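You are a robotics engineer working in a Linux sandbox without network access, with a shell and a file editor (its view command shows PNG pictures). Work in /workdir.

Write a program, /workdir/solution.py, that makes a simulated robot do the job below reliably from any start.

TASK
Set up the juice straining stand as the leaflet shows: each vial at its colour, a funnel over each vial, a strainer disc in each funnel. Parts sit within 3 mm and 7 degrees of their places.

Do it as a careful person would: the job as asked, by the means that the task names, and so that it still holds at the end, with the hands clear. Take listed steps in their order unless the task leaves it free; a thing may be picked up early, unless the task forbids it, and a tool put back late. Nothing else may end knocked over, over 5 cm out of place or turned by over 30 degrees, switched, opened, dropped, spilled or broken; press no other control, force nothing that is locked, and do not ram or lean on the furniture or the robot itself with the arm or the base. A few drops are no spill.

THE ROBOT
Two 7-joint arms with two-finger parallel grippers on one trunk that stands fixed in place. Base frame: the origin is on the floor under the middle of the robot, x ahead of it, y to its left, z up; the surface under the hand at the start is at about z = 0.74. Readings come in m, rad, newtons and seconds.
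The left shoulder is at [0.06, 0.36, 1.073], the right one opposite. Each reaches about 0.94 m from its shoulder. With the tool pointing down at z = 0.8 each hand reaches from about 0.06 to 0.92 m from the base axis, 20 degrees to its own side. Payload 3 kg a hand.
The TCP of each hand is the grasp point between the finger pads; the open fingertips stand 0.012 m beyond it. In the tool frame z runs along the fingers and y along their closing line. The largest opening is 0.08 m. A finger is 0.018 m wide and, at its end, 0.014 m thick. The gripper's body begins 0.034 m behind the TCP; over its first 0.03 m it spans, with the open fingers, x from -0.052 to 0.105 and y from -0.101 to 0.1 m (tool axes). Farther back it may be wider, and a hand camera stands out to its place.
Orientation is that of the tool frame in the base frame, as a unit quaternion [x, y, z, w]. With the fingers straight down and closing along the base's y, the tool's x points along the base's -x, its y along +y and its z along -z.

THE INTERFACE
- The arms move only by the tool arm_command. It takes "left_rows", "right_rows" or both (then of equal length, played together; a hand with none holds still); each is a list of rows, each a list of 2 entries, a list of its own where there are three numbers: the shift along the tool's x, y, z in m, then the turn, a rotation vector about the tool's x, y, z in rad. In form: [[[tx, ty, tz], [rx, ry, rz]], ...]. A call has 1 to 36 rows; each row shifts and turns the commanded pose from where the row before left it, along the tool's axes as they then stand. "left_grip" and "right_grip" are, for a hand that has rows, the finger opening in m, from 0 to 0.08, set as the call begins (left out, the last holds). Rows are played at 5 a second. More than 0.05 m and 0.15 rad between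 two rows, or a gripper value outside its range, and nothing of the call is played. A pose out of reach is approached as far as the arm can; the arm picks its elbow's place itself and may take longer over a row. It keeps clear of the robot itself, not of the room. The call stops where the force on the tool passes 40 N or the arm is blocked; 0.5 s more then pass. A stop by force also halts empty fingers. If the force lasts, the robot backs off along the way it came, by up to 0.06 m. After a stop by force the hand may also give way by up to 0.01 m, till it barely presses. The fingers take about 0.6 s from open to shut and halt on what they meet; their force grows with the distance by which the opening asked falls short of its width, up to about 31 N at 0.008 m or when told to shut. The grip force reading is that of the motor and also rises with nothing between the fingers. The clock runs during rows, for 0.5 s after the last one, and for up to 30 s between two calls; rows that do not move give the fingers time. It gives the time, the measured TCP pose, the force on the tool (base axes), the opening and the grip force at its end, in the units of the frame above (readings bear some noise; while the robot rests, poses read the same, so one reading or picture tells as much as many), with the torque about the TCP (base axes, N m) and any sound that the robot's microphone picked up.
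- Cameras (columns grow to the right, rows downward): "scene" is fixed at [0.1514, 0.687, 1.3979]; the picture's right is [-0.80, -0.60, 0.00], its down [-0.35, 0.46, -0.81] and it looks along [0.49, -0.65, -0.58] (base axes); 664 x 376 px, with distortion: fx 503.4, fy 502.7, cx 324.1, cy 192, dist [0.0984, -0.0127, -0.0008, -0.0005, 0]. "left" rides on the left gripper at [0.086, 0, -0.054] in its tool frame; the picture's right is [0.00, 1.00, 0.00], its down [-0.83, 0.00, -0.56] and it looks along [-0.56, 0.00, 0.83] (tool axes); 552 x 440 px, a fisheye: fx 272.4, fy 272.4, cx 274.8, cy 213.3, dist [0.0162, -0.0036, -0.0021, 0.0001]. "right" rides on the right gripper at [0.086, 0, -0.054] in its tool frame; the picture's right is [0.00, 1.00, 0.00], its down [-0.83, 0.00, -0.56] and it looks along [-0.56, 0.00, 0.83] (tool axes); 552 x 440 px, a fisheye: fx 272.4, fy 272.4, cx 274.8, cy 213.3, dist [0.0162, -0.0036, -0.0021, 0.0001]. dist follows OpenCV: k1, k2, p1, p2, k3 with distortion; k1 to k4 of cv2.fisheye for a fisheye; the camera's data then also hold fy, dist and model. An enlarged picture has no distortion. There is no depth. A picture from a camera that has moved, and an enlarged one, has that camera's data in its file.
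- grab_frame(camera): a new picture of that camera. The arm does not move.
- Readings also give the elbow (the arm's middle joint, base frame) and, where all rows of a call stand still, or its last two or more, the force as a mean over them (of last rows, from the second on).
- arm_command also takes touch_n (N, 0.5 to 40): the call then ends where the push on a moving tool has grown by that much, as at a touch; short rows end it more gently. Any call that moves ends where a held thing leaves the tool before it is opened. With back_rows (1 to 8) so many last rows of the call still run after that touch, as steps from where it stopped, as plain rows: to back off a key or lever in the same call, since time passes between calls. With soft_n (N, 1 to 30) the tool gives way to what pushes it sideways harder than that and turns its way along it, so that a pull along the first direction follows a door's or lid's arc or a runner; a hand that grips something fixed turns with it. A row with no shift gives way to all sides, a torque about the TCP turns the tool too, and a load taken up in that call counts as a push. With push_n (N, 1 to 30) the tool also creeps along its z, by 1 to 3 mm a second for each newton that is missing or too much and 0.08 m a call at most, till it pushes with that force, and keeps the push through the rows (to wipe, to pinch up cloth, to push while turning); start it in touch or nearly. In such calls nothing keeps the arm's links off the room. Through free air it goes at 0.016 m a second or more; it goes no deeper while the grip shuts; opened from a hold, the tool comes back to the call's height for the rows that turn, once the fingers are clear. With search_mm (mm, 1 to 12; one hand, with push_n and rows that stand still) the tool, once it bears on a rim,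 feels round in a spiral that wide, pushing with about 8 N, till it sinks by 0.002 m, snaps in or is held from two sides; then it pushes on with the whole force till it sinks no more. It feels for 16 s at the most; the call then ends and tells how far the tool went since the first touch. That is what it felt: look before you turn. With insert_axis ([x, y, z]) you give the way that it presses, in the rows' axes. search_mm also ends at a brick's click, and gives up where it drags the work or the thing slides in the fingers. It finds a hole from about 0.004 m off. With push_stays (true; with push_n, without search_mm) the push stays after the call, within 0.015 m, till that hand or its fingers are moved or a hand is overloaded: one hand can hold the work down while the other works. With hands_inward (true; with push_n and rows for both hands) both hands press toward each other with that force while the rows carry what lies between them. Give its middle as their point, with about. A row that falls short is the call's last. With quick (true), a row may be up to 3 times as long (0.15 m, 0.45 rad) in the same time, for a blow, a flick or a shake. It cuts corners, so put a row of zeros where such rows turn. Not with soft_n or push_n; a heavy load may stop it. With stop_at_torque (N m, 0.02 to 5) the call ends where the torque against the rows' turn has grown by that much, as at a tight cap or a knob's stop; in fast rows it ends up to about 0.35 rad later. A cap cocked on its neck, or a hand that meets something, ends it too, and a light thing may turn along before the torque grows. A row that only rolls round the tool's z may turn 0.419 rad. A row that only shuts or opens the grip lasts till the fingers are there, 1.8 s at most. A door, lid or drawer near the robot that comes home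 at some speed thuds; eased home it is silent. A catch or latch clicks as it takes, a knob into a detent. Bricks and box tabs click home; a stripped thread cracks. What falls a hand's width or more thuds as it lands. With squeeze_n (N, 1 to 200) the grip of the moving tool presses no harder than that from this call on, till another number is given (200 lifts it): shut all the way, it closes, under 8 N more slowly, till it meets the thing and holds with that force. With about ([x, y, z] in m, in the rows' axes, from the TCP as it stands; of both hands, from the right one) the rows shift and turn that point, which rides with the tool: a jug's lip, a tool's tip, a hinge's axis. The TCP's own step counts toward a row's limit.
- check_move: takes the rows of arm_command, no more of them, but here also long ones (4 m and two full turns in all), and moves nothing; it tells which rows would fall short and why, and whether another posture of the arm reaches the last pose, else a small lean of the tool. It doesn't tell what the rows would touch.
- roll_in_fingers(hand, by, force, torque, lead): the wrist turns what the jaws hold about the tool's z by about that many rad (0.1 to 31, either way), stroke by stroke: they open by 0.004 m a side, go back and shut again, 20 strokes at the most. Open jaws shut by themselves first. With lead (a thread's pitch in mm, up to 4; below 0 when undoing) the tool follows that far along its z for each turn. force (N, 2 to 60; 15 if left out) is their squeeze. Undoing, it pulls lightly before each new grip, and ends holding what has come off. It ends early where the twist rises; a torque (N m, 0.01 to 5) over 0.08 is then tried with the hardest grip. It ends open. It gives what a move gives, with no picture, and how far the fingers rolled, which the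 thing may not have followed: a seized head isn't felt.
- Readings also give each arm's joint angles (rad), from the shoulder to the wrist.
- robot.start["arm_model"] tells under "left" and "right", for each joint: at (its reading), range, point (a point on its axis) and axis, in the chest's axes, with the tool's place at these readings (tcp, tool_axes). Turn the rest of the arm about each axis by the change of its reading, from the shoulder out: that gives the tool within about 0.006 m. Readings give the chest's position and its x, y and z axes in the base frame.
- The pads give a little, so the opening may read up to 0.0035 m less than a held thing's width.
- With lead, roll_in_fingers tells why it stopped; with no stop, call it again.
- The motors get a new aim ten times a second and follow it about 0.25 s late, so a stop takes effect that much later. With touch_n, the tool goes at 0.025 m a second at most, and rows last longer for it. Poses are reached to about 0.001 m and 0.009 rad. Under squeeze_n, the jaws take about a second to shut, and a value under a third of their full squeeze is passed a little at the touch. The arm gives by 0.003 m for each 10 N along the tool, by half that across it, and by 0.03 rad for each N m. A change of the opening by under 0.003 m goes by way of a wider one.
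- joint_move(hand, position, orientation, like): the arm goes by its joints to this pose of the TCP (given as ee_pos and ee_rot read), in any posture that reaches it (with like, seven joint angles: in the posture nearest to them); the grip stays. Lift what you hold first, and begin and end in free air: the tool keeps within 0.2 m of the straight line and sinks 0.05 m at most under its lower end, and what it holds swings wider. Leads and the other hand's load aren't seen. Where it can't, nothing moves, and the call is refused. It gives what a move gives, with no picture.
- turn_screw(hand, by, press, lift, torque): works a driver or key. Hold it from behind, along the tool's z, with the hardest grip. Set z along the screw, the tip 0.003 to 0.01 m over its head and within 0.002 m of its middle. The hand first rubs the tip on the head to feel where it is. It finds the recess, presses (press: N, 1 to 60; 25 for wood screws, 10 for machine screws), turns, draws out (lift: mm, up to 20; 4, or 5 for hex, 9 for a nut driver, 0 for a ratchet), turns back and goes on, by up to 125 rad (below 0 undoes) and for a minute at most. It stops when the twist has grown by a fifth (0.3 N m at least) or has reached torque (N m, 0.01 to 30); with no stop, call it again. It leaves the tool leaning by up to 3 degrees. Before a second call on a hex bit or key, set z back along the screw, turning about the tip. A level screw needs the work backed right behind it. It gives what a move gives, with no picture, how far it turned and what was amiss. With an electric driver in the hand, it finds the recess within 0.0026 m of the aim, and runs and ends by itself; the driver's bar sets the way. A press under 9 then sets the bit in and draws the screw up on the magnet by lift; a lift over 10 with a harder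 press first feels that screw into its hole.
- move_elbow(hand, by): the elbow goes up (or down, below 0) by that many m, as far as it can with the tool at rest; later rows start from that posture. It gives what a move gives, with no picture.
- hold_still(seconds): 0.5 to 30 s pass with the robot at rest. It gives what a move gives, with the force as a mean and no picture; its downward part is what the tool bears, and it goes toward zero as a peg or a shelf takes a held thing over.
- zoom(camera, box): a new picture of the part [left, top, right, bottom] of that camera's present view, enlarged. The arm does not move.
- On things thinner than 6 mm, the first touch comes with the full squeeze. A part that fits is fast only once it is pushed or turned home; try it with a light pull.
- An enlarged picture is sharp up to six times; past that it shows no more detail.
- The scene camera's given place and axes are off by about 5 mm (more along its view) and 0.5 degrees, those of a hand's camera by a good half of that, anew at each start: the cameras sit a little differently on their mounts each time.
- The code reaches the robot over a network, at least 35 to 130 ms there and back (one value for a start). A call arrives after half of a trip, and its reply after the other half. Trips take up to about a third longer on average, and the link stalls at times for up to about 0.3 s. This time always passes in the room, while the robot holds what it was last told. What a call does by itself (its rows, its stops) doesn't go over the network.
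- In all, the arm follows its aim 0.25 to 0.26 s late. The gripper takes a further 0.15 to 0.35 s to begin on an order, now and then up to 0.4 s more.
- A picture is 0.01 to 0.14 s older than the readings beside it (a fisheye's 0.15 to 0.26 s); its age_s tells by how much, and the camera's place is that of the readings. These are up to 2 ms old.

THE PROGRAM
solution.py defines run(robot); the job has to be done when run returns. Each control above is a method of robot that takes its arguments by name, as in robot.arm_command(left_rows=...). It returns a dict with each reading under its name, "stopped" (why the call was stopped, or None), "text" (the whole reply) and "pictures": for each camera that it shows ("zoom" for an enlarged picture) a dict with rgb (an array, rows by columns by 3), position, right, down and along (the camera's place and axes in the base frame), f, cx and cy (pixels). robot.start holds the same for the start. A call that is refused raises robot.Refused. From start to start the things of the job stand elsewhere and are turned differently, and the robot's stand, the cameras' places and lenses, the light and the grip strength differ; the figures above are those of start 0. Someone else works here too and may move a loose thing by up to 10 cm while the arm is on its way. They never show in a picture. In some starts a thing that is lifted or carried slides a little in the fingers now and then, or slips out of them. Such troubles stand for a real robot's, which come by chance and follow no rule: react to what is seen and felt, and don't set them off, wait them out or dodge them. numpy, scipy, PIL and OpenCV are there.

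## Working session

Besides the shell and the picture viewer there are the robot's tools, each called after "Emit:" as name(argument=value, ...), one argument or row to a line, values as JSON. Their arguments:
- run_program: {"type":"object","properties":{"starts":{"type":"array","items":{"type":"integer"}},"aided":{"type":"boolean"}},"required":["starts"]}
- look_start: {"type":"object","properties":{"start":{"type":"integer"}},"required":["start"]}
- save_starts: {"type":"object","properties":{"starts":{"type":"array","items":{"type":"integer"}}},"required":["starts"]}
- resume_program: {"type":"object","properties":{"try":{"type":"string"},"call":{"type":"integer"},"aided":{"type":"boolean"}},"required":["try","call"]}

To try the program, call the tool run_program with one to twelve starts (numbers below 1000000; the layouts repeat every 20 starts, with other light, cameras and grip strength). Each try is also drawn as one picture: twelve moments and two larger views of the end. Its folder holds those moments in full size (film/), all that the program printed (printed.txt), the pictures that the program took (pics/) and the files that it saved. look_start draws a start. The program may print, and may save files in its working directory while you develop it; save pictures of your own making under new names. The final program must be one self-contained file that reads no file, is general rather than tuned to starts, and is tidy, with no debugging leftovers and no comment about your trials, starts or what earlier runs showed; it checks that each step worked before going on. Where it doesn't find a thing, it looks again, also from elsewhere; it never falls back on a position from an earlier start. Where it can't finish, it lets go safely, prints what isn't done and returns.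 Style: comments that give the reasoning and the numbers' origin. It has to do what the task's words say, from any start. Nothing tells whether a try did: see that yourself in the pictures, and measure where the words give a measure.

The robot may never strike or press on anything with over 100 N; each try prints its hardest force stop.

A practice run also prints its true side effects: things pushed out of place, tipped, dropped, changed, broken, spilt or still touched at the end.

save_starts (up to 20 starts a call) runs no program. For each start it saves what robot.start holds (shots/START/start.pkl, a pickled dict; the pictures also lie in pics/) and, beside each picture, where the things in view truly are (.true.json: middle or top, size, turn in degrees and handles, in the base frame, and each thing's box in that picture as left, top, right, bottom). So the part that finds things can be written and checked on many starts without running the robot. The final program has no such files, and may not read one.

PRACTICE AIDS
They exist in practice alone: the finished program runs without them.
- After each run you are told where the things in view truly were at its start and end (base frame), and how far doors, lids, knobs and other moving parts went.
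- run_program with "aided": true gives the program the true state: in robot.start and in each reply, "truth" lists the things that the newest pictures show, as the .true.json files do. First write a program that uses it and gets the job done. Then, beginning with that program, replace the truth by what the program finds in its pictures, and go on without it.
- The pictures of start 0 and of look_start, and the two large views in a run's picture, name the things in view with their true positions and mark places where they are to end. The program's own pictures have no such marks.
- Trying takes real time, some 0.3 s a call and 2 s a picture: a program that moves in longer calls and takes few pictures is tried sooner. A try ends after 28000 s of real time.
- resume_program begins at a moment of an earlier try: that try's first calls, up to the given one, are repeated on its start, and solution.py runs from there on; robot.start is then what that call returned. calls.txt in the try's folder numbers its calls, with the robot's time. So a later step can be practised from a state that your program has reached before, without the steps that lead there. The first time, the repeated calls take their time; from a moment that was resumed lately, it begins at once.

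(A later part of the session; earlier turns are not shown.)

```bash
cd /workdir && cat src/b_vision.py
```

```text
# ---------------------------------------------------------------------------------------------
# Pictures

# The hand camera's nominal pose in the tool frame, from the robot's description.
CAMERA = pose(turn([0, -0.5974, 0]) @ turn(np.pi / 2 * UP), (0.0862, 0, -0.0545))


class Mount:
    """How a hand camera truly sits, as a small shift and turn of the pose that is reported."""

    def __init__(self):
        self.error = np.eye(4)


class View:
    """One fisheye picture from a hand camera."""

    def __init__(self, picture, mount, opening):
        self.mount, self.rgb = mount, picture['rgb'].astype(np.float32)
        self.focus, self.bend = picture['f'], picture['dist']
        self.centre = np.array([picture['cx'], picture['cy']]) - 0.5  # given from a pixel's corner
        axes = np.column_stack([picture[name] for name in ('right', 'down', 'along')])
        self.reported = pose(Rotation.from_matrix(axes).as_matrix(), picture['position'])
        self.tool = self.reported @ np.linalg.inv(CAMERA)
        self.hand = Thing(hand_solid(opening, whole=False), self.tool)
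        self.smooth = cv2.GaussianBlur(self.rgb, (0, 0), 0.8)
        # Outside the lens's circle the picture is black; its border is no edge of a thing.
        black = cv2.morphologyEx((self.rgb.max(2) < 4).astype(np.uint8), cv2.MORPH_OPEN,
                                 np.ones((7, 7)))
        self.usable = cv2.erode(1 - black, np.ones((11, 11)), borderValue=0) > 0
        self.fine, self.coarse = self.edge_fields()

    @property
    def camera(self):
        return self.reported @ self.mount.error

    @property
    def eye(self):
        return self.camera[:3, 3]

    def edge_fields(self):
        """Per pixel a complex number: size = edge strength (0 to 1), angle = twice its normal's.

        Logarithms make it independent of the light. The strength is taken against the
        picture's median, which is its grain, or against 1 % contrast a pixel if that is more.
        In the second field each edge is thinned to its crest and spread again by 2 px, so a
        rough guess finds it and a broad highlight counts no more than a faint outline.
        """
        dy, dx = np.gradient(cv2.GaussianBlur(np.log(self.rgb + 12), (0, 0), 1), axis=(0, 1))
        field = ((dx + 1j * dy) ** 2).sum(2).astype(np.complex64)
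        size = np.abs(field)
        field /= size + max(9 * np.median(size[self.usable]), 3 * 0.01 ** 2)
        rows, columns = np.indices(size.shape, np.float32)
        normal, crest = np.exp(0.5j * np.angle(field)), self.usable.copy()
        for side in (normal, -normal):
            crest &= size >= cv2.remap(size, columns + side.real, rows + side.imag, cv2.INTER_LINEAR)
        spread = gaussian_filter(field * crest, 2) * 2 * np.sqrt(2 * np.pi, dtype=np.float32)
        return field, spread / np.maximum(np.abs(spread), 1)

    def project(self, points):
        local = into(self.camera, points)
        off_axis = np.hypot(local[..., 0], local[..., 1]) + 1e-12
        angle = np.arctan2(off_axis, local[..., 2])
        square, (k1, k2, k3, k4) = np.minimum(angle ** 2, 2), self.bend
        radius = angle * (1 + square * (k1 + square * (k2 + square * (k3 + square * k4))))
        return self.centre + local[..., :2] * (self.focus * radius / off_axis)[..., None]

    def trace(self, points, tangents):
        """Pixels of outline points, and the outline's unit normals there as complex numbers."""
        pixels = self.project(points)
        along = unit(self.project(points + 1e-4 * tangents) - pixels)
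        return pixels, 1j * (along[..., 0] + 1j * along[..., 1])

    def at(self, image, pixels):
        """The image's values at the nearest pixels; those outside get the border's."""
        index = np.rint(pixels).astype(int)
        return image[np.clip(index[..., 1], 0, image.shape[0] - 1),
                     np.clip(index[..., 0], 0, image.shape[1] - 1)]

    def sees(self, points, others=(), grow=0.001):
        seen = self.at(self.usable, self.project(points))
        for other in [self.hand, *others]:
            seen &= ~other.hides(points, self.eye, grow)
        return seen

    def free_mask(self, things):
        """The pixels that show neither the hand nor one of these things (every 4th is tested)."""
        rows, columns = self.usable.shape
        offset = (np.mgrid[2:rows:4, 2:columns:4][::-1].T - self.centre) / self.focus
        radius = np.linalg.norm(offset, axis=-1, keepdims=True)
        angle = radius / (1 + self.bend[0] * radius ** 2)
        rays = np.concatenate([np.sin(angle) * unit(offset), np.cos(angle)], -1)
        far = apply(self.camera, 1.5 * rays.reshape(-1, 3))
        free = self.sees(far, things, 0.002).reshape(rays.shape[:2]).T.astype(np.uint8)
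        return cv2.resize(free, (columns, rows), interpolation=cv2.INTER_NEAREST) > 0

    def unexplained(self, things):
        """The pixels whose edges are none of these things'. Plain plates explain only their own."""
        plates = [thing for thing in things if thing.shape in (BASE, BAR, RACK)]
        rest = [thing for thing in things if thing not in plates]
        rest += [Thing(LABELS, plate.at) for plate in plates if plate.shape is BASE]
        mask = self.free_mask(rest).astype(np.uint8)
        for plate in plates:
            points, tangents, _ = self.visible_outline(plate, plates)
            strokes = self.project(points[:, None] + tangents[:, None] * [[-0.008], [0.008]])
            cv2.polylines(mask, list(np.rint(strokes).astype(np.int32)), False, 0, 7)
        return (mask > 0) & self.usable

    def sharpness(self, points):
        """The weight of this view: things beyond 0.3 m are small in it, and so are vague."""
        return np.minimum(1, 0.3 / np.linalg.norm(points - self.eye, axis=-1)) ** 2

    def edges(self, pixels, normals, reach):
        """Signed distance from each pixel to the best edge along its normal, and its quality."""
        steps = np.arange(-reach - 1, reach + 1.1, 0.5)
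        spots = (pixels[:, 0] + 1j * pixels[:, 1])[:, None] + steps * normals[:, None]
        profile = sum(cv2.remap(self.smooth, (spots + side).real.astype(np.float32),
                                (spots + side).imag.astype(np.float32), cv2.INTER_CUBIC)
                      for side in (-1j * normals[:, None], 0, 1j * normals[:, None]))
        slope = np.linalg.norm(profile[:, 2:] - profile[:, :-2], axis=2)
        before, here, after = slope[:, :-2], slope[:, 1:-1], slope[:, 2:]
        steps, spots = steps[2:-2], spots[:, 2:-2]
        field = self.at(self.fine, np.stack([spots.real, spots.imag], -1))
        quality = np.maximum((field * np.conj(normals[:, None]) ** 2).real, 0)
        quality *= (here >= before) & (here > after)
        best = (quality * np.exp(-(steps / reach) ** 2)).argmax(1)
        pick = np.arange(len(pixels)), best
        a, b, c = before[pick], here[pick], after[pick]
        between = 0.25 * (a - c) / np.minimum(a - 2 * b + c, -1e-6)  # the parabola's vertex
        return steps[best] + np.clip(between, -0.25, 0.25), quality[pick]

    def support(self, points, tangents):
        """For each outline point, the quality of an edge that runs within about 1.3 px of it."""
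        miss, quality = self.edges(*self.trace(points, tangents), 2)
        return quality * np.exp(-(miss / 1.3) ** 4)

    def in_front(self, thing, others):
        """Those of the others that are near the line of sight to the thing."""
        def ball(one):
            offset = apply(one.at, one.shape.ball) - self.eye
            ratio = one.shape.ball_radius / np.linalg.norm(offset)
            return unit(offset), np.arcsin(ratio) if ratio < 1 else np.pi

        direction, spread = ball(thing)
        return [other for other, (way, angle) in zip(others, map(ball, others))
                if other is not thing and way @ direction > np.cos(min(spread + angle, np.pi))]

    def visible_outline(self, thing, others):
        points, tangents = thing.outline(self.eye)
        seen = self.sees(points, self.in_front(thing, others), 0.0)
        return points[seen], tangents[seen], seen.mean()


# ---------------------------------------------------------------------------------------------
# Fitting outlines to edges

def freedom(shift, angle, axes=np.eye(3)):
    """How far a thing may plausibly be from its guess, along and about axes (as information)."""
    both = np.kron(np.eye(2), axes)
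    return both @ np.diag(1 / np.r_[shift, angle] ** 2) @ both.T


STANDING = freedom((0.02, 0.02, 2e-5), (1e-4, 1e-4, 0.2))  # upright on a known level
SETTLED = freedom((0.003, 0.003, 2e-5), (1e-4, 1e-4, 0.02))  # the same, but seen before
RESTING = freedom((0.01, 0.01, 2e-5), (0.02, 0.02, 0.2))  # lying as it was seen to lie
LOOSE = freedom((0.02, 0.02, 0.004), (0.3, 0.3, 0.3))
MOUNT_PLAY = freedom((0.002,) * 3, (0.005,) * 3)  # as the robot's description gives it


def fit(thing, play, views, others=(), reaches=(7, 5, 3, 2, 2), mount=None):
    """Moves the thing, and the camera on its mount if one is given, till its outline meets edges.

    Gauss-Newton on the distances in pixels, once for each reach of the search for edges.
    """
    prior, moved = block_diag(play, MOUNT_PLAY), np.zeros(12)
    for reach in reaches:
        slopes, misses, weights = [np.zeros((0, 12))], [np.zeros(0)], [np.zeros(0)]
        for view in views:
            points, tangents, _ = view.visible_outline(thing, others)
            if len(points) < 4:
                continue
            pixels, normals = view.trace(points, tangents)
            miss, quality = view.edges(pixels, normals, reach)
            moves = (view.project(points[:, None] + 1e-5 * np.eye(3)) - pixels[:, None]) / 1e-5
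            gain = moves[..., 0] * normals.real[:, None] + moves[..., 1] * normals.imag[:, None]
            axes = view.camera[:3, :3] * (view.mount is mount)
            slopes.append(np.c_[gain, np.cross(points - thing.middle, gain),
                                -gain @ axes, -np.cross(points - view.eye, gain) @ axes])
            misses.append(miss)
            weights.append(quality ** 2)
        slope, miss, weight = np.vstack(slopes), np.concatenate(misses), np.concatenate(weights)
        step = np.zeros(12)
        for spread in (reach / 2, reach / 3, reach / 4, reach / 4):  # wrong edges fade out
            weighted = slope.T * (weight / (1 + ((miss - slope @ step) / spread) ** 2))
            step = np.linalg.solve(weighted @ slope + prior, weighted @ miss - prior @ moved)
        moved += step
        thing.put(turn(step[3:6]) @ thing.at[:3, :3], thing.middle + step[:3])
        if mount:
            mount.error = mount.error @ pose(turn(step[9:]), step[6:9])


def match(thing, views, others=()):
    """How well the outline lies on edges (0 to 1), and the largest share of it that one view sees."""
    total, count, share = 0.0, 1e-9, 0.0
    for view in views:
        points, tangents, seen = view.visible_outline(thing, others)
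        if len(points) < 4:
            continue
        weight = view.sharpness(thing.middle)
        total += weight * view.support(points, tangents).sum()
        count += weight * len(points)
        share = max(share, seen)
    return total / count, share


def best_views(thing, views, others=(), count=5):
    """The views that show most of the thing, and from nearest."""
    worth = [view.visible_outline(thing, others)[2] / np.linalg.norm(thing.middle - view.eye)
             for view in views]
    return [views[i] for i in np.argsort(worth)[::-1][:count] if worth[i] > 0]


def tint(points, views, others):
    """The middling colour at these points as a complex number: angle = hue, size = saturation."""
    colours = np.vstack([view.at(view.smooth, view.project(points[view.sees(points, others, 0.0)]))
                         for view in views])
    if not len(colours):
        return 0j
    shares = colours / (colours.sum(1, keepdims=True) + 1)
    tints = shares @ np.exp(2j * np.pi / 3 * np.arange(3))
    return complex(np.median(tints.real), np.median(tints.imag))


# ---------------------------------------------------------------------------------------------
# Searching

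def plane_grid(low, high, z, step):
    x, y = np.meshgrid(np.arange(low[0], high[0], step), np.arange(low[1], high[1], step),
                       indexing='ij')
    return np.stack([x, y, np.full_like(x, z)], -1)


def directions(shape, leans):
    """Axes at these leans (degrees), so dense that the part's ends lie 6 mm apart."""
    axes = []
    for lean in np.radians(leans):
        count = max(1, round(np.pi * shape.height * np.sin(lean) / 0.006))
        headings = turn(np.arange(count)[:, None] * 2 * np.pi / count * UP)
        axes.append(headings @ turn([0, lean, 0]) @ UP)
    return np.vstack(axes)


class Search:
    """Guesses where things are from the edges that no known thing explains, and tests the guesses."""

    CUBE = 0.03  # within a cube this size an outline looks the same and only shifts in the picture

    def __init__(self, views, known):
        self.views, self.known = views, known
        self.masks = {view: view.unexplained(known) for view in views}

    def plates(self, shape, z, low, high, yaws):
        """Guesses for a level plate at height z within the box, by correlating edge fields."""
        step, half = 0.0025, 76  # the template spans +-0.19 m, the base's half diagonal
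        grid = plane_grid(np.array(low) - half * step, np.array(high) + half * step, z, step)
        field, cover = 0, 0.3  # starting above 0 plays down what is seen only from far off
        for view, mask in self.masks.items():
            pixels = view.project(grid)
            weight, edge = view.at(mask, pixels) * view.sharpness(grid), view.at(view.coarse, pixels)
            # A gradient in the picture becomes one in the plane by the chain rule.
            normal = np.sqrt(edge)
            along_x, along_y = (slope[..., 0] * normal.real + slope[..., 1] * normal.imag
                                for slope in np.gradient(pixels, axis=(0, 1)))
            field = field + weight * np.abs(edge) * np.exp(2j * np.arctan2(along_y, along_x))
            cover = cover + weight
        field = gaussian_filter(field / cover, 0.8)
        field, peaks = np.dstack([field.real, field.imag]).astype(np.float32), []
        for yaw in np.radians(yaws):
            rotation = turn(yaw * UP)
            cells = np.rint(shape.face[:, :3] @ rotation.T / step).astype(int) + half
            angle = 2 * (np.arctan2(shape.face[:, 4], shape.face[:, 3]) + yaw + np.pi / 2)
            template = np.zeros((2 * half + 1, 2 * half + 1, 2), np.float32)
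            template[cells[:, 0], cells[:, 1]] = np.c_[np.cos(angle), np.sin(angle)]
            _, score, _, (j, i) = cv2.minMaxLoc(cv2.matchTemplate(field, template, cv2.TM_CCORR))
            peaks.append((score, pose(rotation, grid[i + half, j + half])))
        return [Thing(shape, at) for _, at in sorted(peaks, key=lambda peak: -peak[0])[:4]]

    def leaflets(self, low, high):
        """Tries the leaflet's outline all over the box, turned by up to 28 degrees from the robot."""
        places = plane_grid(low, high, TABLE + 0.003, 0.01).reshape(-1, 3)
        views = best_views(Thing(LEAFLET, pose(LEAFLET_LEAN, places.mean(0))), self.views, self.known)
        fields = [gaussian_filter(view.coarse * self.masks[view], 3) for view in views]  # 1 cm steps
        rows, peaks = LEAFLET.face[::3], []
        for yaw in np.radians(np.arange(-28, 29, 4)):
            rotation = turn(yaw * UP) @ LEAFLET_LEAN
            points, score = places[:, None] + rows[:, :3] @ rotation.T, 0
            for view, field in zip(views, fields):
                pixels, normals = view.trace(points, rows[:, 3:] @ rotation.T)
                score = score + (view.at(field, pixels) * np.conj(normals) ** 2).real.sum(1)
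            peaks += [(score[i], pose(rotation, places[i])) for i in np.argsort(-score)[:3]]
        return [Thing(LEAFLET, at) for _, at in sorted(peaks, key=lambda peak: -peak[0])[:6]]

    def busy(self, centres):
        """Those of the cubes that show edges, busiest first, each with its four best views."""
        probes = self.CUBE * np.random.default_rng(0).uniform(-0.8, 0.8, (200, 3)) * (1, 1, 0.5)
        seen, busy, weights = [], [], []
        for view, mask in self.masks.items():
            pixels = view.project(centres[:, None] + probes)
            free = view.at(mask, pixels)
            edges = view.at(view.coarse, pixels) * free
            seen.append(free.mean(1))
            # Edges that all run one way, like the table's, cancel in the second term.
            busy.append(np.abs(edges).mean(1) - 0.7 * np.abs(edges.mean(1)))
            weights.append(view.sharpness(centres))
        ranked = []
        for centre, share, edgy, weight in zip(centres, *map(np.transpose, (seen, busy, weights))):
            best = [i for i in np.argsort(-weight * share)[:4] if share[i] > 0.2]
            interest = edgy[best].sum() / (share[best].sum() + 0.5)
            if interest > 0.06:  # bare table stays under this
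                ranked.append((interest, centre, [self.views[i] for i in best]))
        return [entry[1:] for entry in sorted(ranked, key=lambda entry: -entry[0])]

    def scores(self, shape, middles, axes, cells, views):
        """How well the outline lies on edges, for each pose (rows) moved to each cell (columns)."""
        total, cover = 0, 30.0  # so that a few outline points cannot score well alone
        for view in views:
            mask, weight = self.masks[view], view.sharpness(middles[0])
            pixels, normals = view.trace(*shape.sketch(middles, axes, view.eye))
            pixels = np.clip(np.rint(pixels), 0, np.array(mask.shape[::-1]) - 1).astype(int)
            shifts = view.project(middles[0] + cells) - view.project(middles[0])
            # The edges are spread by 2 px, so shifts that close together share a look-up.
            stride = np.array([1, mask.shape[1]])
            shifts, cell = np.unique(2 * np.rint(shifts / 2).astype(int) @ stride,
                                     return_inverse=True)
            spots = (pixels @ stride)[:, None] + shifts[:, None]
            free = mask.take(spots, mode='clip')
            edges = view.coarse.take(spots, mode='clip') * free
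            along = edges @ np.conj(normals[..., None]).astype(np.complex64) ** 2
            total += weight * along[:, cell, 0].real
            cover += weight * free.sum(2)[:, cell]
        return total / cover

    def rounds(self, shape, cubes, count, leans=None):
        """So many guesses for a round part in these cubes, without near twins.

        With leans the part rests on the table; without, it may lie any way and at any height.
        """
        steps = np.arange(-self.CUBE / 2, self.CUBE / 2, 0.0025)
        cells = np.array(list(product(steps, steps, [0] if leans else steps[1::2])))
        axes = directions(shape, leans or np.linspace(0, 180, round(shape.height / 0.0038) + 1))
        upward = np.c_[np.hypot(axes[:, 0], axes[:, 1]), np.zeros(len(axes)), axes[:, 2]]
        heights = TABLE - ((shape.cloud - shape.middle) @ upward.T).min(0)
        peaks = []
        for (centre, views), first in product(cubes, range(0, len(axes), 100)):
            some = axes[first:first + 100]
            middles = np.tile(centre, (len(some), 1))
            if leans:
                middles[:, 2] = heights[first:first + 100]
            scores = self.scores(shape, middles, some, cells, views)
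            peaks += zip(scores.max(1), middles + cells[scores.argmax(1)], some)
        kept = []
        for score, middle, axis in sorted(peaks, key=lambda peak: -peak[0])[:100 * count]:
            if score < 0.1 or len(kept) == count:
                break
            near = [(np.linalg.norm(middle - other.middle), axis @ other.axis) for other in kept]
            if (not any(apart < 0.007 and cosine > 0.92 for apart, cosine in near)
                    and sum(apart < 0.03 for apart, _ in near) < 8):  # one spot must not take all
                guess = Thing(shape).put(turn(turn_between(UP, axis)), middle)
                if guess.can_rest(self.known, 0.008):
                    kept.append(guess)
        return kept

    def rate(self, thing, views):
        """Like match, but on unexplained edges alone, and less if too little of it is in sight."""
        enough = 0.3 if thing.shape is LEAFLET else 0.6  # the leaflet never fits into one picture
        total = count = whole = 1e-9
        for view in views:
            points, tangents, share = view.visible_outline(thing, self.known)
            if len(points) >= 4:
                free = view.at(self.masks[view], view.project(points))
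                weight = view.sharpness(thing.middle)
                total += weight * view.support(points, tangents) @ free
                count += weight * free.sum()
                whole += weight * len(points) / share
        return total / max(count, enough * whole, 1) * thing.can_rest(self.known, 0.004)

    def refine(self, guess, play):
        views = best_views(guess, self.views, self.known)
        fit(guess, play, views[:3], self.known, (6, 5, 4, 3))
        if self.rate(guess, views) > 0.25:
            fit(guess, play, views, self.known, (3, 2, 2))
        return self.rate(guess, views)

    def polish(self, thing, score):
        """Fits it again from guesses strewn some 4 mm round it, and keeps the best with its match.

        One fit alone may lock on to a highlight or a shadow that runs beside the true edge.
        """
        chance = np.random.default_rng(0)
        arms = np.linalg.norm(np.cross((thing.shape.cloud - thing.shape.middle)[:, None], np.eye(3)),
                              axis=2).max(0)
        for _ in range(12):
            guess = Thing(thing.shape).put(thing.at[:3, :3] @ turn(chance.normal(0, 0.005 / arms)),
                                           thing.middle + chance.normal(0, 0.004, 3))
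            if (better := self.refine(guess, LOOSE)) > score:
                score, thing.at = better, guess.at
        return score

    def best(self, guesses, play, count=1):
        """Up to so many of the guesses, refined and from different spots, with their matches."""
        kept = []
        for guess, score in sorted(((guess, self.refine(guess, play)) for guess in guesses),
                                   key=lambda pair: -pair[1]):
            if len(kept) < count and score > 0.2 and all(
                    np.linalg.norm(guess.middle - other.middle) > 0.025 for other, _ in kept):
                kept.append((guess, self.polish(guess, score) if play is LOOSE else score))
        return sorted(kept, key=lambda pair: -pair[1])
```

```bash
cd /workdir && cat src/c_motion.py
```

```text
# ---------------------------------------------------------------------------------------------
# Arms

class Trouble(Exception):
    """A step did not go as planned. The job takes stock and tries again."""


STILL = [[0.0, 0.0, 0.0], [0.0, 0.0, 0.0]]
OPEN = 0.08


def glide(start, end, step=0.025, long_way=False):
    """Poses a row apart on the straight line to end, with the closing line kept level.

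    The turn is a swing about the vertical, either way round, and a tilt in the tool's frame.
    """
    swing = np.angle(complex(*end[:2, 1]) / complex(*start[:2, 1]))
    if long_way:
        swing -= np.copysign(2 * np.pi, swing)
    tilt = Rotation.from_matrix(start[:3, :3].T @ turn(-swing * UP) @ end[:3, :3]).as_rotvec()
    shift = end[:3, 3] - start[:3, 3]
    count = int(max(np.linalg.norm(shift) / step, (abs(swing) + np.linalg.norm(tilt)) / 0.14)) + 1
    return [pose(turn(share * swing * UP) @ start[:3, :3] @ turn(share * tilt),
                 start[:3, 3] + share * shift) for share in np.arange(1, count + 1) / count]


def rows_along(start, path):
    steps = [np.linalg.inv(a) @ b for a, b in zip([start, *path], path)]
    return [[step[:3, 3].tolist(), Rotation.from_matrix(step[:3, :3]).as_rotvec().tolist()]
            for step in steps]


class Arm:
    """One arm with its hand and camera. Every move is counted from the pose that it last read."""

    LIMB_RADIUS = 0.075
    ELBOW_RADIUS = 0.135  # its housing stands out to the sides

    def __init__(self, robot, name):
        self.robot, self.name = robot, name
        self.side = 1 if name == 'left' else -1
        model, chest = robot.start['arm_model'][name], np.array(robot.start['chest position'])
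        self.home, self.limits = np.array(model['at']), np.array(model['range']).T
        self.axes, self.points = unit(np.array(model['axis'])), model['point'] + chest
        self.home_tool = pose(np.transpose(model['tool_axes']), model['tcp'] + chest)
        self.mount = Mount()
        self.read(robot.start)

    def rest(self, wall):
        """A pose high up and to its own side, so that the other arm can pass under it."""
        return pose(DOWNWARD, (0.50, max(0.42 * self.side, wall + 0.16), 1.20))

    def read(self, reply):
        self.tool = pose(Rotation.from_quat(reply[f'{self.name}_ee_rot']).as_matrix(),
                         reply[f'{self.name}_ee_pos'])
        self.joints = np.array(reply[f'{self.name}_joint angles'])
        self.width = reply[f'{self.name}_gripper_width']

    def is_at(self, target, shift, angle):
        return distance(self.tool, target) < shift and angle_between(self.tool, target) < angle

    def chain(self, joints):
        """The tool's pose, and each joint's point and axis, at these joint angles."""
        frame, points, axes = np.eye(4), [], []
        rotations = turn(self.axes * (joints - self.home)[:, None])
        for rotation, point, axis in zip(rotations, self.points, self.axes):
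            frame = frame @ pose(rotation, point - rotation @ point)
            points.append(apply(frame, point))
            axes.append(frame[:3, :3] @ axis)
        return frame @ self.home_tool, np.array(points), np.array(axes)

    def foresee(self, joints, path):
        """The joint angles at the path's end and the limbs' middles, elbow first, along it.

        Like the robot, it moves the joints as little as it can. The result is None if that
        leads out of reach or within 0.06 rad of a joint's stop.
        """
        limbs = []
        for target in path:
            for _ in range(8):
                tool, points, axes = self.chain(joints)
                twist = Rotation.from_matrix(target[:3, :3] @ tool[:3, :3].T).as_rotvec()
                error = np.r_[target[:3, 3] - tool[:3, 3], 0.2 * twist]
                if np.linalg.norm(error) < 5e-4:
                    break
                gain = np.vstack([np.cross(axes, tool[:3, 3] - points).T, 0.2 * axes.T])
                joints = joints + gain.T @ np.linalg.solve(gain @ gain.T + 1e-4 * np.eye(6), error)
            else:
                return None
            if np.any(joints < self.limits[0] + 0.06) or np.any(joints > self.limits[1] - 0.06):
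                return None
            limbs.append([*np.linspace(points[3], points[4], 5), apply(tool, -0.21 * UP)])
        return joints, np.array(limbs)

    def stretch(self, tool):
        """About how far the wrist would be from the shoulder. It is 0.207 m behind the TCP and
        0.088 m to the side, which it turns to the shoulder."""
        x, y, z = into(tool, self.points[0])
        return np.hypot(np.hypot(x, y) - 0.088, z + 0.207)

    def can_follow(self, path):
        """Asks the robot, which also knows its own body, about at most 36 poses of the path."""
        chosen = np.unique(np.linspace(0, len(path) - 1, 36).round().astype(int))
        rows = rows_along(self.tool, [path[i] for i in chosen])
        try:
            reply = self.robot.check_move(**{f'{self.name}_rows': rows})
        except self.robot.Refused:
            return False
        return 'short' not in reply['text']

    def command(self, rows, grip=None, **options):
        """Plays the rows and returns the reply of the last call, which may be a stopped one."""
        if grip is not None:
            options[f'{self.name}_grip'] = float(grip)
        for first in range(0, len(rows), 36):
            reply = self.robot.arm_command(**{f'{self.name}_rows': rows[first:first + 36]},
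                                           **options)
            self.read(reply)
            if reply['stopped']:
                break
        return reply

    def follow(self, path, grip=None):
        """Goes along the path through free air. Two still rows let the lagging arm catch up."""
        reply = self.command(rows_along(self.tool, path) + [STILL] * 2, grip)
        if reply['stopped'] or not self.is_at(path[-1], 0.012, 0.06):
            raise Trouble(f"the {self.name} hand did not arrive: {reply['stopped']}")

    def settle(self, target):
        """Friction leaves the tool about 1 mm off; a few more nudges bring it within 0.3 mm."""
        for _ in range(3):
            if self.is_at(target, 0.0003, 0.01):
                break
            self.follow(glide(self.tool, target))

    def feel(self, target, step, force):
        """Goes toward the target in rows of this length till the push grows by so many newtons."""
        return self.command(rows_along(self.tool, glide(self.tool, target, step)) + [STILL],
                            touch_n=force)

    def grip(self, opening):
        self.command([STILL], opening)

    def better_posture(self):
        """The usual joint angles for this pose if the elbow has wandered 3 cm from them, or None."""
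        for long_way in (False, True):
            foreseen = self.foresee(self.home, glide(self.home_tool, self.tool, 0.05, long_way))
            if foreseen and abs(foreseen[0][6] - self.joints[6]) < 2:  # wound the same way
                elbow, usual = (self.chain(joints)[1][3] for joints in (self.joints, foreseen[0]))
                return foreseen[0] if np.linalg.norm(elbow - usual) > 0.03 else None
        return None

    def take_posture(self, joints):
        orientation = Rotation.from_matrix(self.tool[:3, :3]).as_quat()
        self.read(self.robot.joint_move(hand=self.name, position=self.tool[:3, 3].tolist(),
                                        orientation=orientation.tolist(), like=joints.tolist()))

    def look(self):
        picture = self.robot.grab_frame(camera=self.name)['pictures'][self.name]
        return View(picture, self.mount, self.width)
```

```bash
cd /workdir && cat src/d_bench.py
```

```text
# ---------------------------------------------------------------------------------------------
# What is where

STEPS = (VIAL, PILLAR, BAR, FUNNEL, DISC)  # the leaflet's order
NEEDED = {BAR: 1, VIAL: 5, DISC: 5, FUNNEL: 5, PILLAR: 2}  # searched for in this order
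# An outline on its own thing matches by 0.5 to 0.9, on another thing mostly by under 0.4.
SURE = 0.58  # enough without a closer look
FOUND = 0.46
THERE = 0.36  # enough where the thing is expected, and in a single view


class Seat:
    """A place for a part: its frame, in that of the thing that bears it.

    depth: how far above this place the part first meets what bears it, if it is off centre.
    """

    def __init__(self, shape, bearer, position, depth, hue=None):
        self.shape, self.bearer, self.depth, self.hue = shape, bearer, depth, hue
        self.local = pose(position=position)

    @property
    def at(self):
        return self.bearer.at @ self.local

    def holds(self, part):
        """Within 3 mm and 5 degrees. A part in a hole cannot be that far off; one on its rim is."""
        return (part.shape is self.shape and part.lean < np.radians(5)
                and distance(part.at, self.at) < 0.003)


def find_base(views, low, high):
    """The base, if the views show it within this box."""
    search = Search(views, [])
    guesses = search.plates(BASE, TABLE + BASE.thickness, low, high, np.arange(-44, 45, 2))
    return next((base for base, score in search.best(guesses, STANDING) if score > 0.42), None)


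class Bench:
    """The things on the table as last seen."""

    def __init__(self):
        self.base = self.rack = self.leaflet = None
        self.parts = []
        self.label_hues = []

    @property
    def things(self):
        return [thing for thing in (self.base, self.rack, self.leaflet) if thing] + self.parts

    @property
    def area(self):
        """The box of table top round the base in which loose parts can stand."""
        return self.base.middle[:2] + (-0.2, -0.58), self.base.middle[:2] + (0.38, 0.6)

    @property
    def wall(self):
        """The y of the wall to the right. It stands some 0.05 m beyond the end of the table."""
        return self.area[0][1] - 0.055

    def of(self, shape):
        return [part for part in self.parts if part.shape is shape]

    def lacking(self):
        return [shape for shape, count in NEEDED.items() if len(self.of(shape)) < count]

    def complete(self):
        return bool(self.rack and self.leaflet and not self.lacking())

    def seats(self, shape):
        """The leaflet's places for this shape, from left to right, as far as their bearers stand."""
        if shape is VIAL:
            return [Seat(VIAL, self.base, (0, y, -HOLE_DEPTH), HOLE_DEPTH, hue)
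                    for y, hue in zip(VIAL_HOLES, self.label_hues)]
        if shape is PILLAR:
            return [Seat(PILLAR, self.base, (0, y, -HOLE_DEPTH), HOLE_DEPTH) for y in PILLAR_HOLES]
        if shape is BAR:
            top = SHOULDER - HOLE_DEPTH + BAR.thickness
            return [Seat(BAR, self.base, (0, 0, top), PILLAR.height - SHOULDER)]
        if shape is FUNNEL:
            seats = [Seat(FUNNEL, bar, (0, y, -CUP), CUP)
                     for bar in self.placed(BAR) for y in VIAL_HOLES]
        else:
            seats = [Seat(DISC, funnel, CUP_FLOOR * UP, FUNNEL.height - CUP_FLOOR)
                     for funnel in self.placed(FUNNEL)]
        return sorted(seats, key=lambda seat: -seat.at[1, 3])

    def rack_seats(self):
        return [Seat(FUNNEL, self.rack, hole - CUP * UP, CUP) for hole in RACK_HOLES if self.rack]

    def spare_seats(self, part):
        """The nearest free places where the part can wait upright, out of the stand's way."""
        if part.shape is FUNNEL:  # on the table it would stand on its thin stem
            return self.free(self.rack_seats())
        level = -BASE.thickness + (BAR.thickness if part.shape is BAR else 0)
        # 0.14 m beside the row of holes, the hand's body (0.101 m) clears what stands in them.
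        spots = product((-0.14, 0.14), np.arange(-0.16, 0.17, 0.02) if part.shape is BAR
                        else np.arange(-0.45, 0.46, 0.03))
        seats = [Seat(part.shape, self.base, (x, y, level), 0) for x, y in spots]
        others = [thing for thing in self.things if thing is not part]
        seats = [seat for seat in seats if min(
            other.distance(apply(seat.at, part.shape.cloud)).min() for other in others) > 0.01]
        seats.sort(key=lambda seat: distance(seat.at, part.at))
        return [seat for side in (-1, 1)
                for seat in [seat for seat in seats if seat.local[0, 3] * side > 0][:4]]

    def as_built_up_to(self, part):
        """A copy that holds the part, and in their places all parts of the earlier steps."""
        bench = copy(self)
        bench.parts = [part]
        for shape in STEPS[:STEPS.index(part.shape)]:
            for seat in bench.seats(shape):
                bench.parts.append(Thing(shape, seat.at))
                bench.parts[-1].bearer = seat.bearer
        return bench

    def suits(self, part, seat):
        """A vial belongs at the label that is nearest to it in hue; other parts are all alike."""
        if seat.hue is None:
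            return True
        return seat.hue == max(self.label_hues, key=lambda hue: np.cos(hue - part.hue))

    def placed(self, shape):
        return [part for part in self.of(shape) if part.bearer]

    def loose(self, shape):
        return [part for part in self.of(shape) if not part.bearer]

    def free(self, seats):
        return [seat for seat in seats
                if all(distance(part.at, seat.at) > 0.012 for part in self.of(seat.shape))]

    def note_seat(self, part):
        """Records whether the part is in a place of the leaflet that is right for it."""
        part.bearer = next((seat.bearer for seat in self.seats(part.shape)
                            if seat.holds(part) and self.suits(part, seat)), None)

    def shift(self, thing, at):
        """Records a new pose for the thing; what it bears goes with it."""
        change = at @ np.linalg.inv(thing.at)
        thing.at = at
        for part in self.parts:
            if part.bearer is thing:
                self.shift(part, change @ part.at)

    def forget(self, part):
        for other in [other for other in self.parts if other.bearer is part]:
            self.forget(other)
        if part in self.parts:
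            self.parts.remove(part)

    def refit(self, thing, views, held=(), least=THERE):
        """Measures the thing anew. Returns whether it is there, or None if the views cannot tell."""
        others = [other for other in self.things if other is not thing] + list(held)
        trial = Thing(thing.shape, thing.at)
        views = best_views(trial, views, others)
        fit(trial, SETTLED if thing.lean < 0.05 else RESTING, views, others)
        score, share = match(trial, views, others)
        if share < 0.15:
            return None
        if score > least:
            self.shift(thing, trial.at)
            return True
        return False if share > 0.4 else None

    def review(self, views, reach):
        """Checks the parts within reach of a camera. Forgets and returns those that are gone.

        A part in its place was measured better then, before others hid it, so it keeps its pose.
        """
        gone = []
        for part in self.parts:
            near = [view for view in views if np.linalg.norm(part.middle - view.eye) < reach
                    and view.visible_outline(part, self.things)[2] > 0.6]
            before = part.at
            if near and self.refit(part, near) is False:
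                gone.append(part)
            if part.bearer:
                self.shift(part, before)
        for part in gone:
            self.forget(part)
        return gone

    def read_labels(self, views):
        chosen = best_views(self.base, views)
        patch = plane_grid((LABEL_X - 0.006, -0.015), (LABEL_X + 0.007, 0.016), 0, 0.003)
        self.label_hues = [
            np.angle(tint(apply(self.base.at, patch.reshape(-1, 3) + (0, y, 0)), chosen, []))
            for y in VIAL_HOLES]

    def admit(self, part, views):
        """Takes in a part that has been found, if one is lacking and it is no known part."""
        if part.shape in self.lacking() and all(
                np.linalg.norm(part.middle - other.middle) > 0.018 for other in self.parts):
            if part.shape is VIAL:
                flank = apply(part.at, np.linspace(0.016, 0.05, 12)[:, None] * UP)
                part.hue = np.angle(tint(flank, best_views(part, views, self.things), self.things))
            self.parts.append(part)
            self.note_seat(part)

    def find_fixtures(self, views):
        """Searches for the base, the rack and the leaflet, unless they are where they were."""
        low, high = self.area
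        if self.refit(self.base, views) is False and (base := find_base(views, low, high)):
            self.shift(self.base, base.at)
        if not self.rack:  # it is screwed to the table
            search = Search(views, [self.base])
            guesses = search.plates(RACK, TABLE + RACK_TOP, low, high, np.arange(-40, 41, 4))
            self.rack = next((rack for rack, score in search.best(guesses, STANDING)
                              if score > 0.32), None)  # funnels may hide all its holes
        if not self.leaflet or self.refit(self.leaflet, views) is False:
            search, middle = Search(views, [self.base]), self.base.middle[:2]
            guesses = search.leaflets(middle + (0.05, -0.3), middle + (0.36, 0.3))
            self.leaflet = next((leaflet for leaflet, score in search.best(guesses, STANDING)
                                 if score > FOUND), self.leaflet)

    def find_upright(self, views):
        """Takes in the lacking parts that plainly stand in a seat or on the table."""
        for shape in self.lacking():
            for seat in self.free(self.seats(shape) + (self.rack_seats() if shape is FUNNEL else [])):
                part = Thing(shape, seat.at)
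                if self.refit(part, views, least=FOUND):
                    self.admit(part, views)
            if shape in self.lacking():
                search = Search(views, self.things)
                guesses = self.guesses(search, shape, 4 * NEEDED[shape] + 4, (0,))
                for part, score in search.best(guesses, STANDING, NEEDED[shape]):
                    if score > SURE:
                        self.admit(part, views)

    def guesses(self, search, shape, count, leans=None, box=None):
        """Guesses for a part on the table at these leans or, with none, on or against a thing."""
        low, high = box or self.area
        if shape is BAR:
            return [guess for rise in ([0] if leans else np.arange(0.012, 0.11, 0.012))
                    for guess in search.plates(BAR, TABLE + BAR.thickness + rise, low, high,
                                               np.arange(-90, 90, 2))]
        layers = TABLE + Search.CUBE * np.arange(0.5, 1 if leans else 6)
        centres = np.vstack([plane_grid(low, high, z, Search.CUBE).reshape(-1, 3) for z in layers])
        if leans:
            return search.rounds(shape, search.busy(centres)[:250], count, leans)
        gaps = np.min([thing.distance(centres) for thing in self.things], 0)
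        return search.rounds(shape, search.busy(centres[gaps < 0.04])[:100], count)

    def suspects(self, views, on_table):
        """Where the lacking parts might be, with how well they match there."""
        search = Search(views, self.things)
        return [suspect for shape in self.lacking() for suspect in search.best(
            self.guesses(search, shape, 30, (0, *shape.leans) if on_table else None), LOOSE, 4)]

    def identify(self, guess, views):
        """The lacking part that best explains close views of the guess's spot, and its match."""
        search, found = Search(views, self.things), [(guess, 0.0)]
        box = guess.middle[:2] - 0.03, guess.middle[:2] + 0.035
        for shape in self.lacking():
            guesses = (self.guesses(search, shape, 10, (0, *shape.leans), box)
                       + self.guesses(search, shape, 10, None, box))
            found += search.best(guesses + [copy(guess)] * (guess.shape is shape), LOOSE)
        return max(found, key=lambda pair: pair[1])
```

```bash
cd /workdir && cat src/e_plan.py
```

```text
# ---------------------------------------------------------------------------------------------
# Planning

FINGER_GAP = 0.006  # between each open finger and the part: twice the arm's and the camera's error
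TIGHT, ROOMY = 0.003, 0.012  # the least distance to other things at a grip, and on the way
SAG = 0.008  # more room under a carried part, which may slide down in the fingers
HOVER = ROOMY + SAG + 0.001  # from so far above the rim of its seat a part is aimed
LYING = np.radians(12)  # a part that leans less is straightened by the closing pads
SLANTS = (0, 10, -10, 20, -20, 30, -30, 45, -45, 60, -60, 75, -75, 90, -90)


class Room:
    """Tells how far a hand, an arm or a carried part stays from all the rest.

    slack is added to every distance, so that a plan under way survives a new measurement.
    """

    def __init__(self, bench, things, slack=0.0):
        self.bench, self.things, self.slack = bench, things, slack
        self.plates = [thing for thing in things if isinstance(thing.shape, Plate)]
        self.cloud = np.vstack([thing.cloud for thing in things])
        self.wall = bench.wall

    def gap(self, solid, at, floor=TABLE + 0.001):
        """The distance to the nearest thing, or ROOMY if that is more; 0 if under the floor."""
        corners = apply(at, solid.corners)
        if corners[:, 2].min() + self.slack < floor:
            return 0.0
        low, high = corners.min(0) - ROOMY, corners.max(0) + ROOMY
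        near = self.cloud[((self.cloud > low) & (self.cloud < high)).all(1)]
        gap = min(ROOMY, corners[:, 1].min() - self.wall - 0.008)
        if len(near):
            gap = min(gap, solid.distance(into(at, near)).min(),
                      *(plate.distance(corners).min() for plate in self.plates))
        return min(ROOMY, gap + self.slack)

    def cost(self, hand, tool):
        """Small for a roomy pose with the fingers straight down; endless if it is too tight."""
        gap = self.gap(hand, tool)
        tilt = np.degrees(np.arccos(np.clip(-tool[2, 2], -1, 1)))
        return 3 * ((ROOMY - gap) / (ROOMY - TIGHT)) ** 2 + (tilt / 45) ** 2 if gap > TIGHT else np.inf

    def admits(self, arm, joints, path):
        """The joint angles at the end of the path if the arm can follow it freely, else None."""
        foreseen = arm.foresee(joints, path)
        if foreseen:
            joints, limbs = foreseen
            gap = min(limbs[..., 1].min() - self.wall - ROOMY, limbs[..., 2].min() - TABLE,
                      *(thing.distance(limbs).min() for thing in self.things))
            if gap > arm.LIMB_RADIUS and limbs[:, 0, 1].min() - self.wall > arm.ELBOW_RADIUS:
                return joints
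        return None

    def route(self, arm, joints, start, end, hand, load=None, floor=TABLE + ROOMY):
        """A path that rises, crosses as low as is roomy and sinks, with the joints at its end.

        load: a carried part's shape and its pose in the tool frame.
        """
        solids = [(hand, np.eye(4), 0)] + ([(*load, SAG)] if load else [])
        for long_way in (False, True):
            for rise in (0, 0.015, 0.03, 0.045, 0.06, 0.08, 0.11, 0.15, 0.2):
                height = max(start[2, 3], end[2, 3]) + rise
                a, b = (shifted(tool, (height - tool[2, 3]) * UP) for tool in (start, end))
                across = [a] + glide(a, b, long_way=long_way)
                if all(self.gap(solid, shifted(tool @ local, -sag * UP), floor) >= ROOMY
                       for tool in across for solid, local, sag in solids):
                    # A repeated pose is a still row, which keeps the arm from cutting the corner.
                    up, down = glide(start, a), [b] + glide(b, end)
                    path = up + across + down
                    if all(self.gap(hand, tool) > TIGHT for tool in up + down):
                        arrived = self.admits(arm, joints, path)
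                        if arrived is not None:
                            return path, arrived
                    break
        return None


def spins(shape, at):
    """The poses in which the shape looks the same as at this one."""
    step = 15 if isinstance(shape, Round) else 180
    return [at @ pose(turn(angle * UP)) for angle in np.radians(np.arange(0, 360, step))]


def swing_between(a, b):
    """The angle between the closing lines of a tool pose and of one or many others."""
    return abs(np.angle((b[..., 0, 1] + 1j * b[..., 1, 1]) / complex(*a[:2, 1])))


class Hold:
    """A way to hold a part: the tool's pose in the part's frame, and the part's width there."""

    def __init__(self, part, local, width):
        self.part, self.local, self.width = part, local, width
        self.opening = min(OPEN, width + 2 * FINGER_GAP)
        self.stuck = False  # whether the part has failed to go to a spare seat as well

    def deliveries(self, room, seat):
        """The tool poses with the part in this seat that are not too tight, with their costs."""
        hand = hand_solid(self.opening)
        tools = [at @ self.local for at in spins(self.part.shape, seat.at)]
        return [(cost, tool) for tool in tools if np.isfinite(cost := room.cost(hand, tool))]

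    def carry(self, room, arm, joints, start, seat, deliveries):
        """The path from start to a pose above the seat, by the best delivery that works, or None."""
        hand, load = hand_solid(self.width), (self.part.shape, np.linalg.inv(self.local))
        ranked = sorted((cost + 0.2 * swing_between(start, tool) + strain(arm, tool), i)
                        for i, (cost, tool) in enumerate(deliveries))
        for cost, i in ranked[:8]:
            place = deliveries[i][1]
            hover = shifted(place, (seat.depth + HOVER) * UP)
            routed = np.isfinite(cost) and room.route(arm, joints, start, hover, hand, load)
            if routed and room.admits(arm, routed[1], glide(hover, place)) is not None:
                return routed[0]
        return None


def strain(arm, tool):
    """A cost for working with the arm nearly straight (0.72 m) or nearly folded (0.21 m)."""
    stretch = arm.stretch(tool)
    if not 0.225 < stretch < 0.716:
        return np.inf
    return (max(0, stretch - 0.64, 0.29 - stretch) / 0.05) ** 2


def holds_of(part):
    """Yields a least cost, a hold and the tool poses that take the part with it."""
    shape, lying = part.shape, part.lean > LYING
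    frames = spins(shape, part.at)
    if lying and isinstance(shape, Round):  # only a level closing line gets a finger to each side
        heading = np.arctan2(part.axis[1], part.axis[0])
        level = turn(heading * UP) @ turn([0, part.lean, 0])
        frames = [pose(level @ turn(angle * UP), part.at[:3, 3]) for angle in (0, np.pi)]
    for (rank, (spot, width)), slant in product(enumerate(shape.grips), SLANTS):
        rotation = tool_turn(0 if isinstance(shape, Round) else 90, slant)
        local = pose(rotation, spot - PAD_MIDDLE * rotation[:, 2])
        tips = np.array([(x, y, 0.012) for x in (-0.009, 0.009) for y in (-0.04, 0.04)])
        for group in [[frame] for frame in frames] if len(frames) == 2 else [frames]:
            # Near the table the pads go as far above their place as keeps the fingertips off it.
            lift = max(0, TABLE + 0.0015 - apply(group[0] @ local, tips)[:, 2].min())
            picks = [shifted(frame @ local, lift * UP) for frame in group]
            if lift < 0.0085:
                hold = Hold(part, np.linalg.inv(group[0]) @ picks[0], width)
                yield 0.25 * rank + lift / 0.004, (slant / 45) ** 2, hold, picks


class Plan:
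    """How one arm takes one part to one seat."""

    LOOK = 0.05  # above the pick, the camera has the part and its neighbours in clear view

    def __init__(self, arm, hold, pick, seat, deliveries):
        self.arm, self.hold, self.pick, self.seat = arm, hold, pick, seat
        self.deliveries = deliveries
        self.approach = self.path = self.draw = self.gap = None

    def works(self, room):
        """Works out the paths and tells whether they are all free."""
        arm, part, hand = self.arm, self.hold.part, hand_solid(self.hold.opening)
        above = shifted(self.pick, self.LOOK * UP)
        down = glide(above, self.pick, 0.01)
        self.gap = min(room.gap(hand, tool) for tool in down)
        if self.gap <= TIGHT:
            return False
        whole = Room(room.bench, room.things + [part])
        routed = whole.route(arm, arm.joints, arm.tool, above, hand)
        self.draw = self.way_out(room)
        if not routed or self.draw is None:
            return False
        drawn = shifted(self.pick, self.draw)
        down += glide(self.pick, drawn)
        joints = room.admits(arm, routed[1], down)
        carry = joints is not None and self.hold.carry(room, arm, joints, drawn, self.seat,
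                                                       self.deliveries)
        if carry:
            self.approach, self.path = routed[0], routed[0] + down + carry
        return bool(carry)

    def way_out(self, room):
        """How the part has to be drawn out from under or between things before it can rise."""
        part, hand = self.hold.part, hand_solid(self.hold.width)
        if part.lean < LYING:  # it may stand in a hole, so only what is overhead counts
            overhead = room.cloud[room.cloud[:, 2] > part.cloud[:, 2].max()]
            covered = any(np.any(part.distance(overhead - rise * UP) < 0)
                          for rise in np.arange(0.01, 0.06, 0.01))
            return None if covered else np.zeros(3)
        near = [thing for thing in room.things if thing.distance(part.cloud).min() < 0.06]

        def gaps(offsets):
            points = np.vstack([part.cloud + offset for offset in offsets])
            return np.array([thing.distance(points).min() for thing in near])

        allowed = np.minimum(gaps([0]), 0.001) - 0.0005  # it may touch what it leans on already
        for length, veer, rise in product((0, 0.006, 0.012, 0.024, 0.036), (0, 45, -45, 90, -90),
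                                          (0.002, 0.008)):
            draw = length * turn(np.radians(veer) * UP) @ unit(part.axis * [1, 1, 0]) + rise * UP
            if (np.all(gaps(np.linspace(0, 1, 7)[:, None] * draw) > allowed)
                    and np.all(gaps(draw + np.arange(0, 0.05, 0.004)[:, None] * UP) > 0.002)
                    and room.gap(hand, shifted(self.pick, draw)) > TIGHT):
                return draw
        return None


def plans(bench, arms, tasks, failed=(), tries=120):
    """Yields workable plans for any of the tasks, which are pairs of part and seat, best first.

    A pick costs more for each of the failed ones that it resembles.
    """
    rooms = {part: Room(bench, [thing for thing in bench.things if thing is not part])
             for part, _ in tasks}
    holds = sorted(((cost + least, cost, hold, picks, seat) for part, seat in tasks
                    for cost, least, hold, picks in holds_of(part)), key=lambda entry: entry[0])
    waiting, known = [], {}
    for i, (_, cost, hold, picks, seat) in enumerate(holds):
        room, hand = rooms[hold.part], hand_solid(hold.opening)
        picks = [(extra + 2 * sum(distance(pick, other) < 0.02 and angle_between(pick, other) < 0.4
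                                  for other in failed), pick)
                 for pick in picks if np.isfinite(extra := room.cost(hand, pick))]
        key = seat, hold.local.round(4).tobytes()
        if picks and key not in known:
            known[key] = hold.deliveries(room, seat)
        if picks and known[key]:
            tools = np.array([tool for _, tool in known[key]])
            for arm in arms:
                there = np.array([extra + strain(arm, tool) for extra, tool in known[key]])
                for extra, pick in picks:
                    travel = 0.1 * swing_between(pick, arm.tool) + 0.8 * distance(arm.tool, pick)
                    total = (cost + extra + strain(arm, pick) + travel
                             + min(there + 0.2 * swing_between(pick, tools)))
                    if np.isfinite(total):
                        waiting.append((total, Plan(arm, hold, pick, seat, known[key])))
        # A plan is tried once no hold that is still to come can give a better one.
        bound = holds[i + 1][0] if i + 1 < len(holds) else np.inf
        waiting.sort(key=lambda entry: -entry[0])
        while waiting and waiting[-1][0] <= bound and tries:
            plan, tries = waiting.pop()[1], tries - 1
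            if plan.works(rooms[plan.hold.part]):
                yield plan
        if not tries:
            return
```

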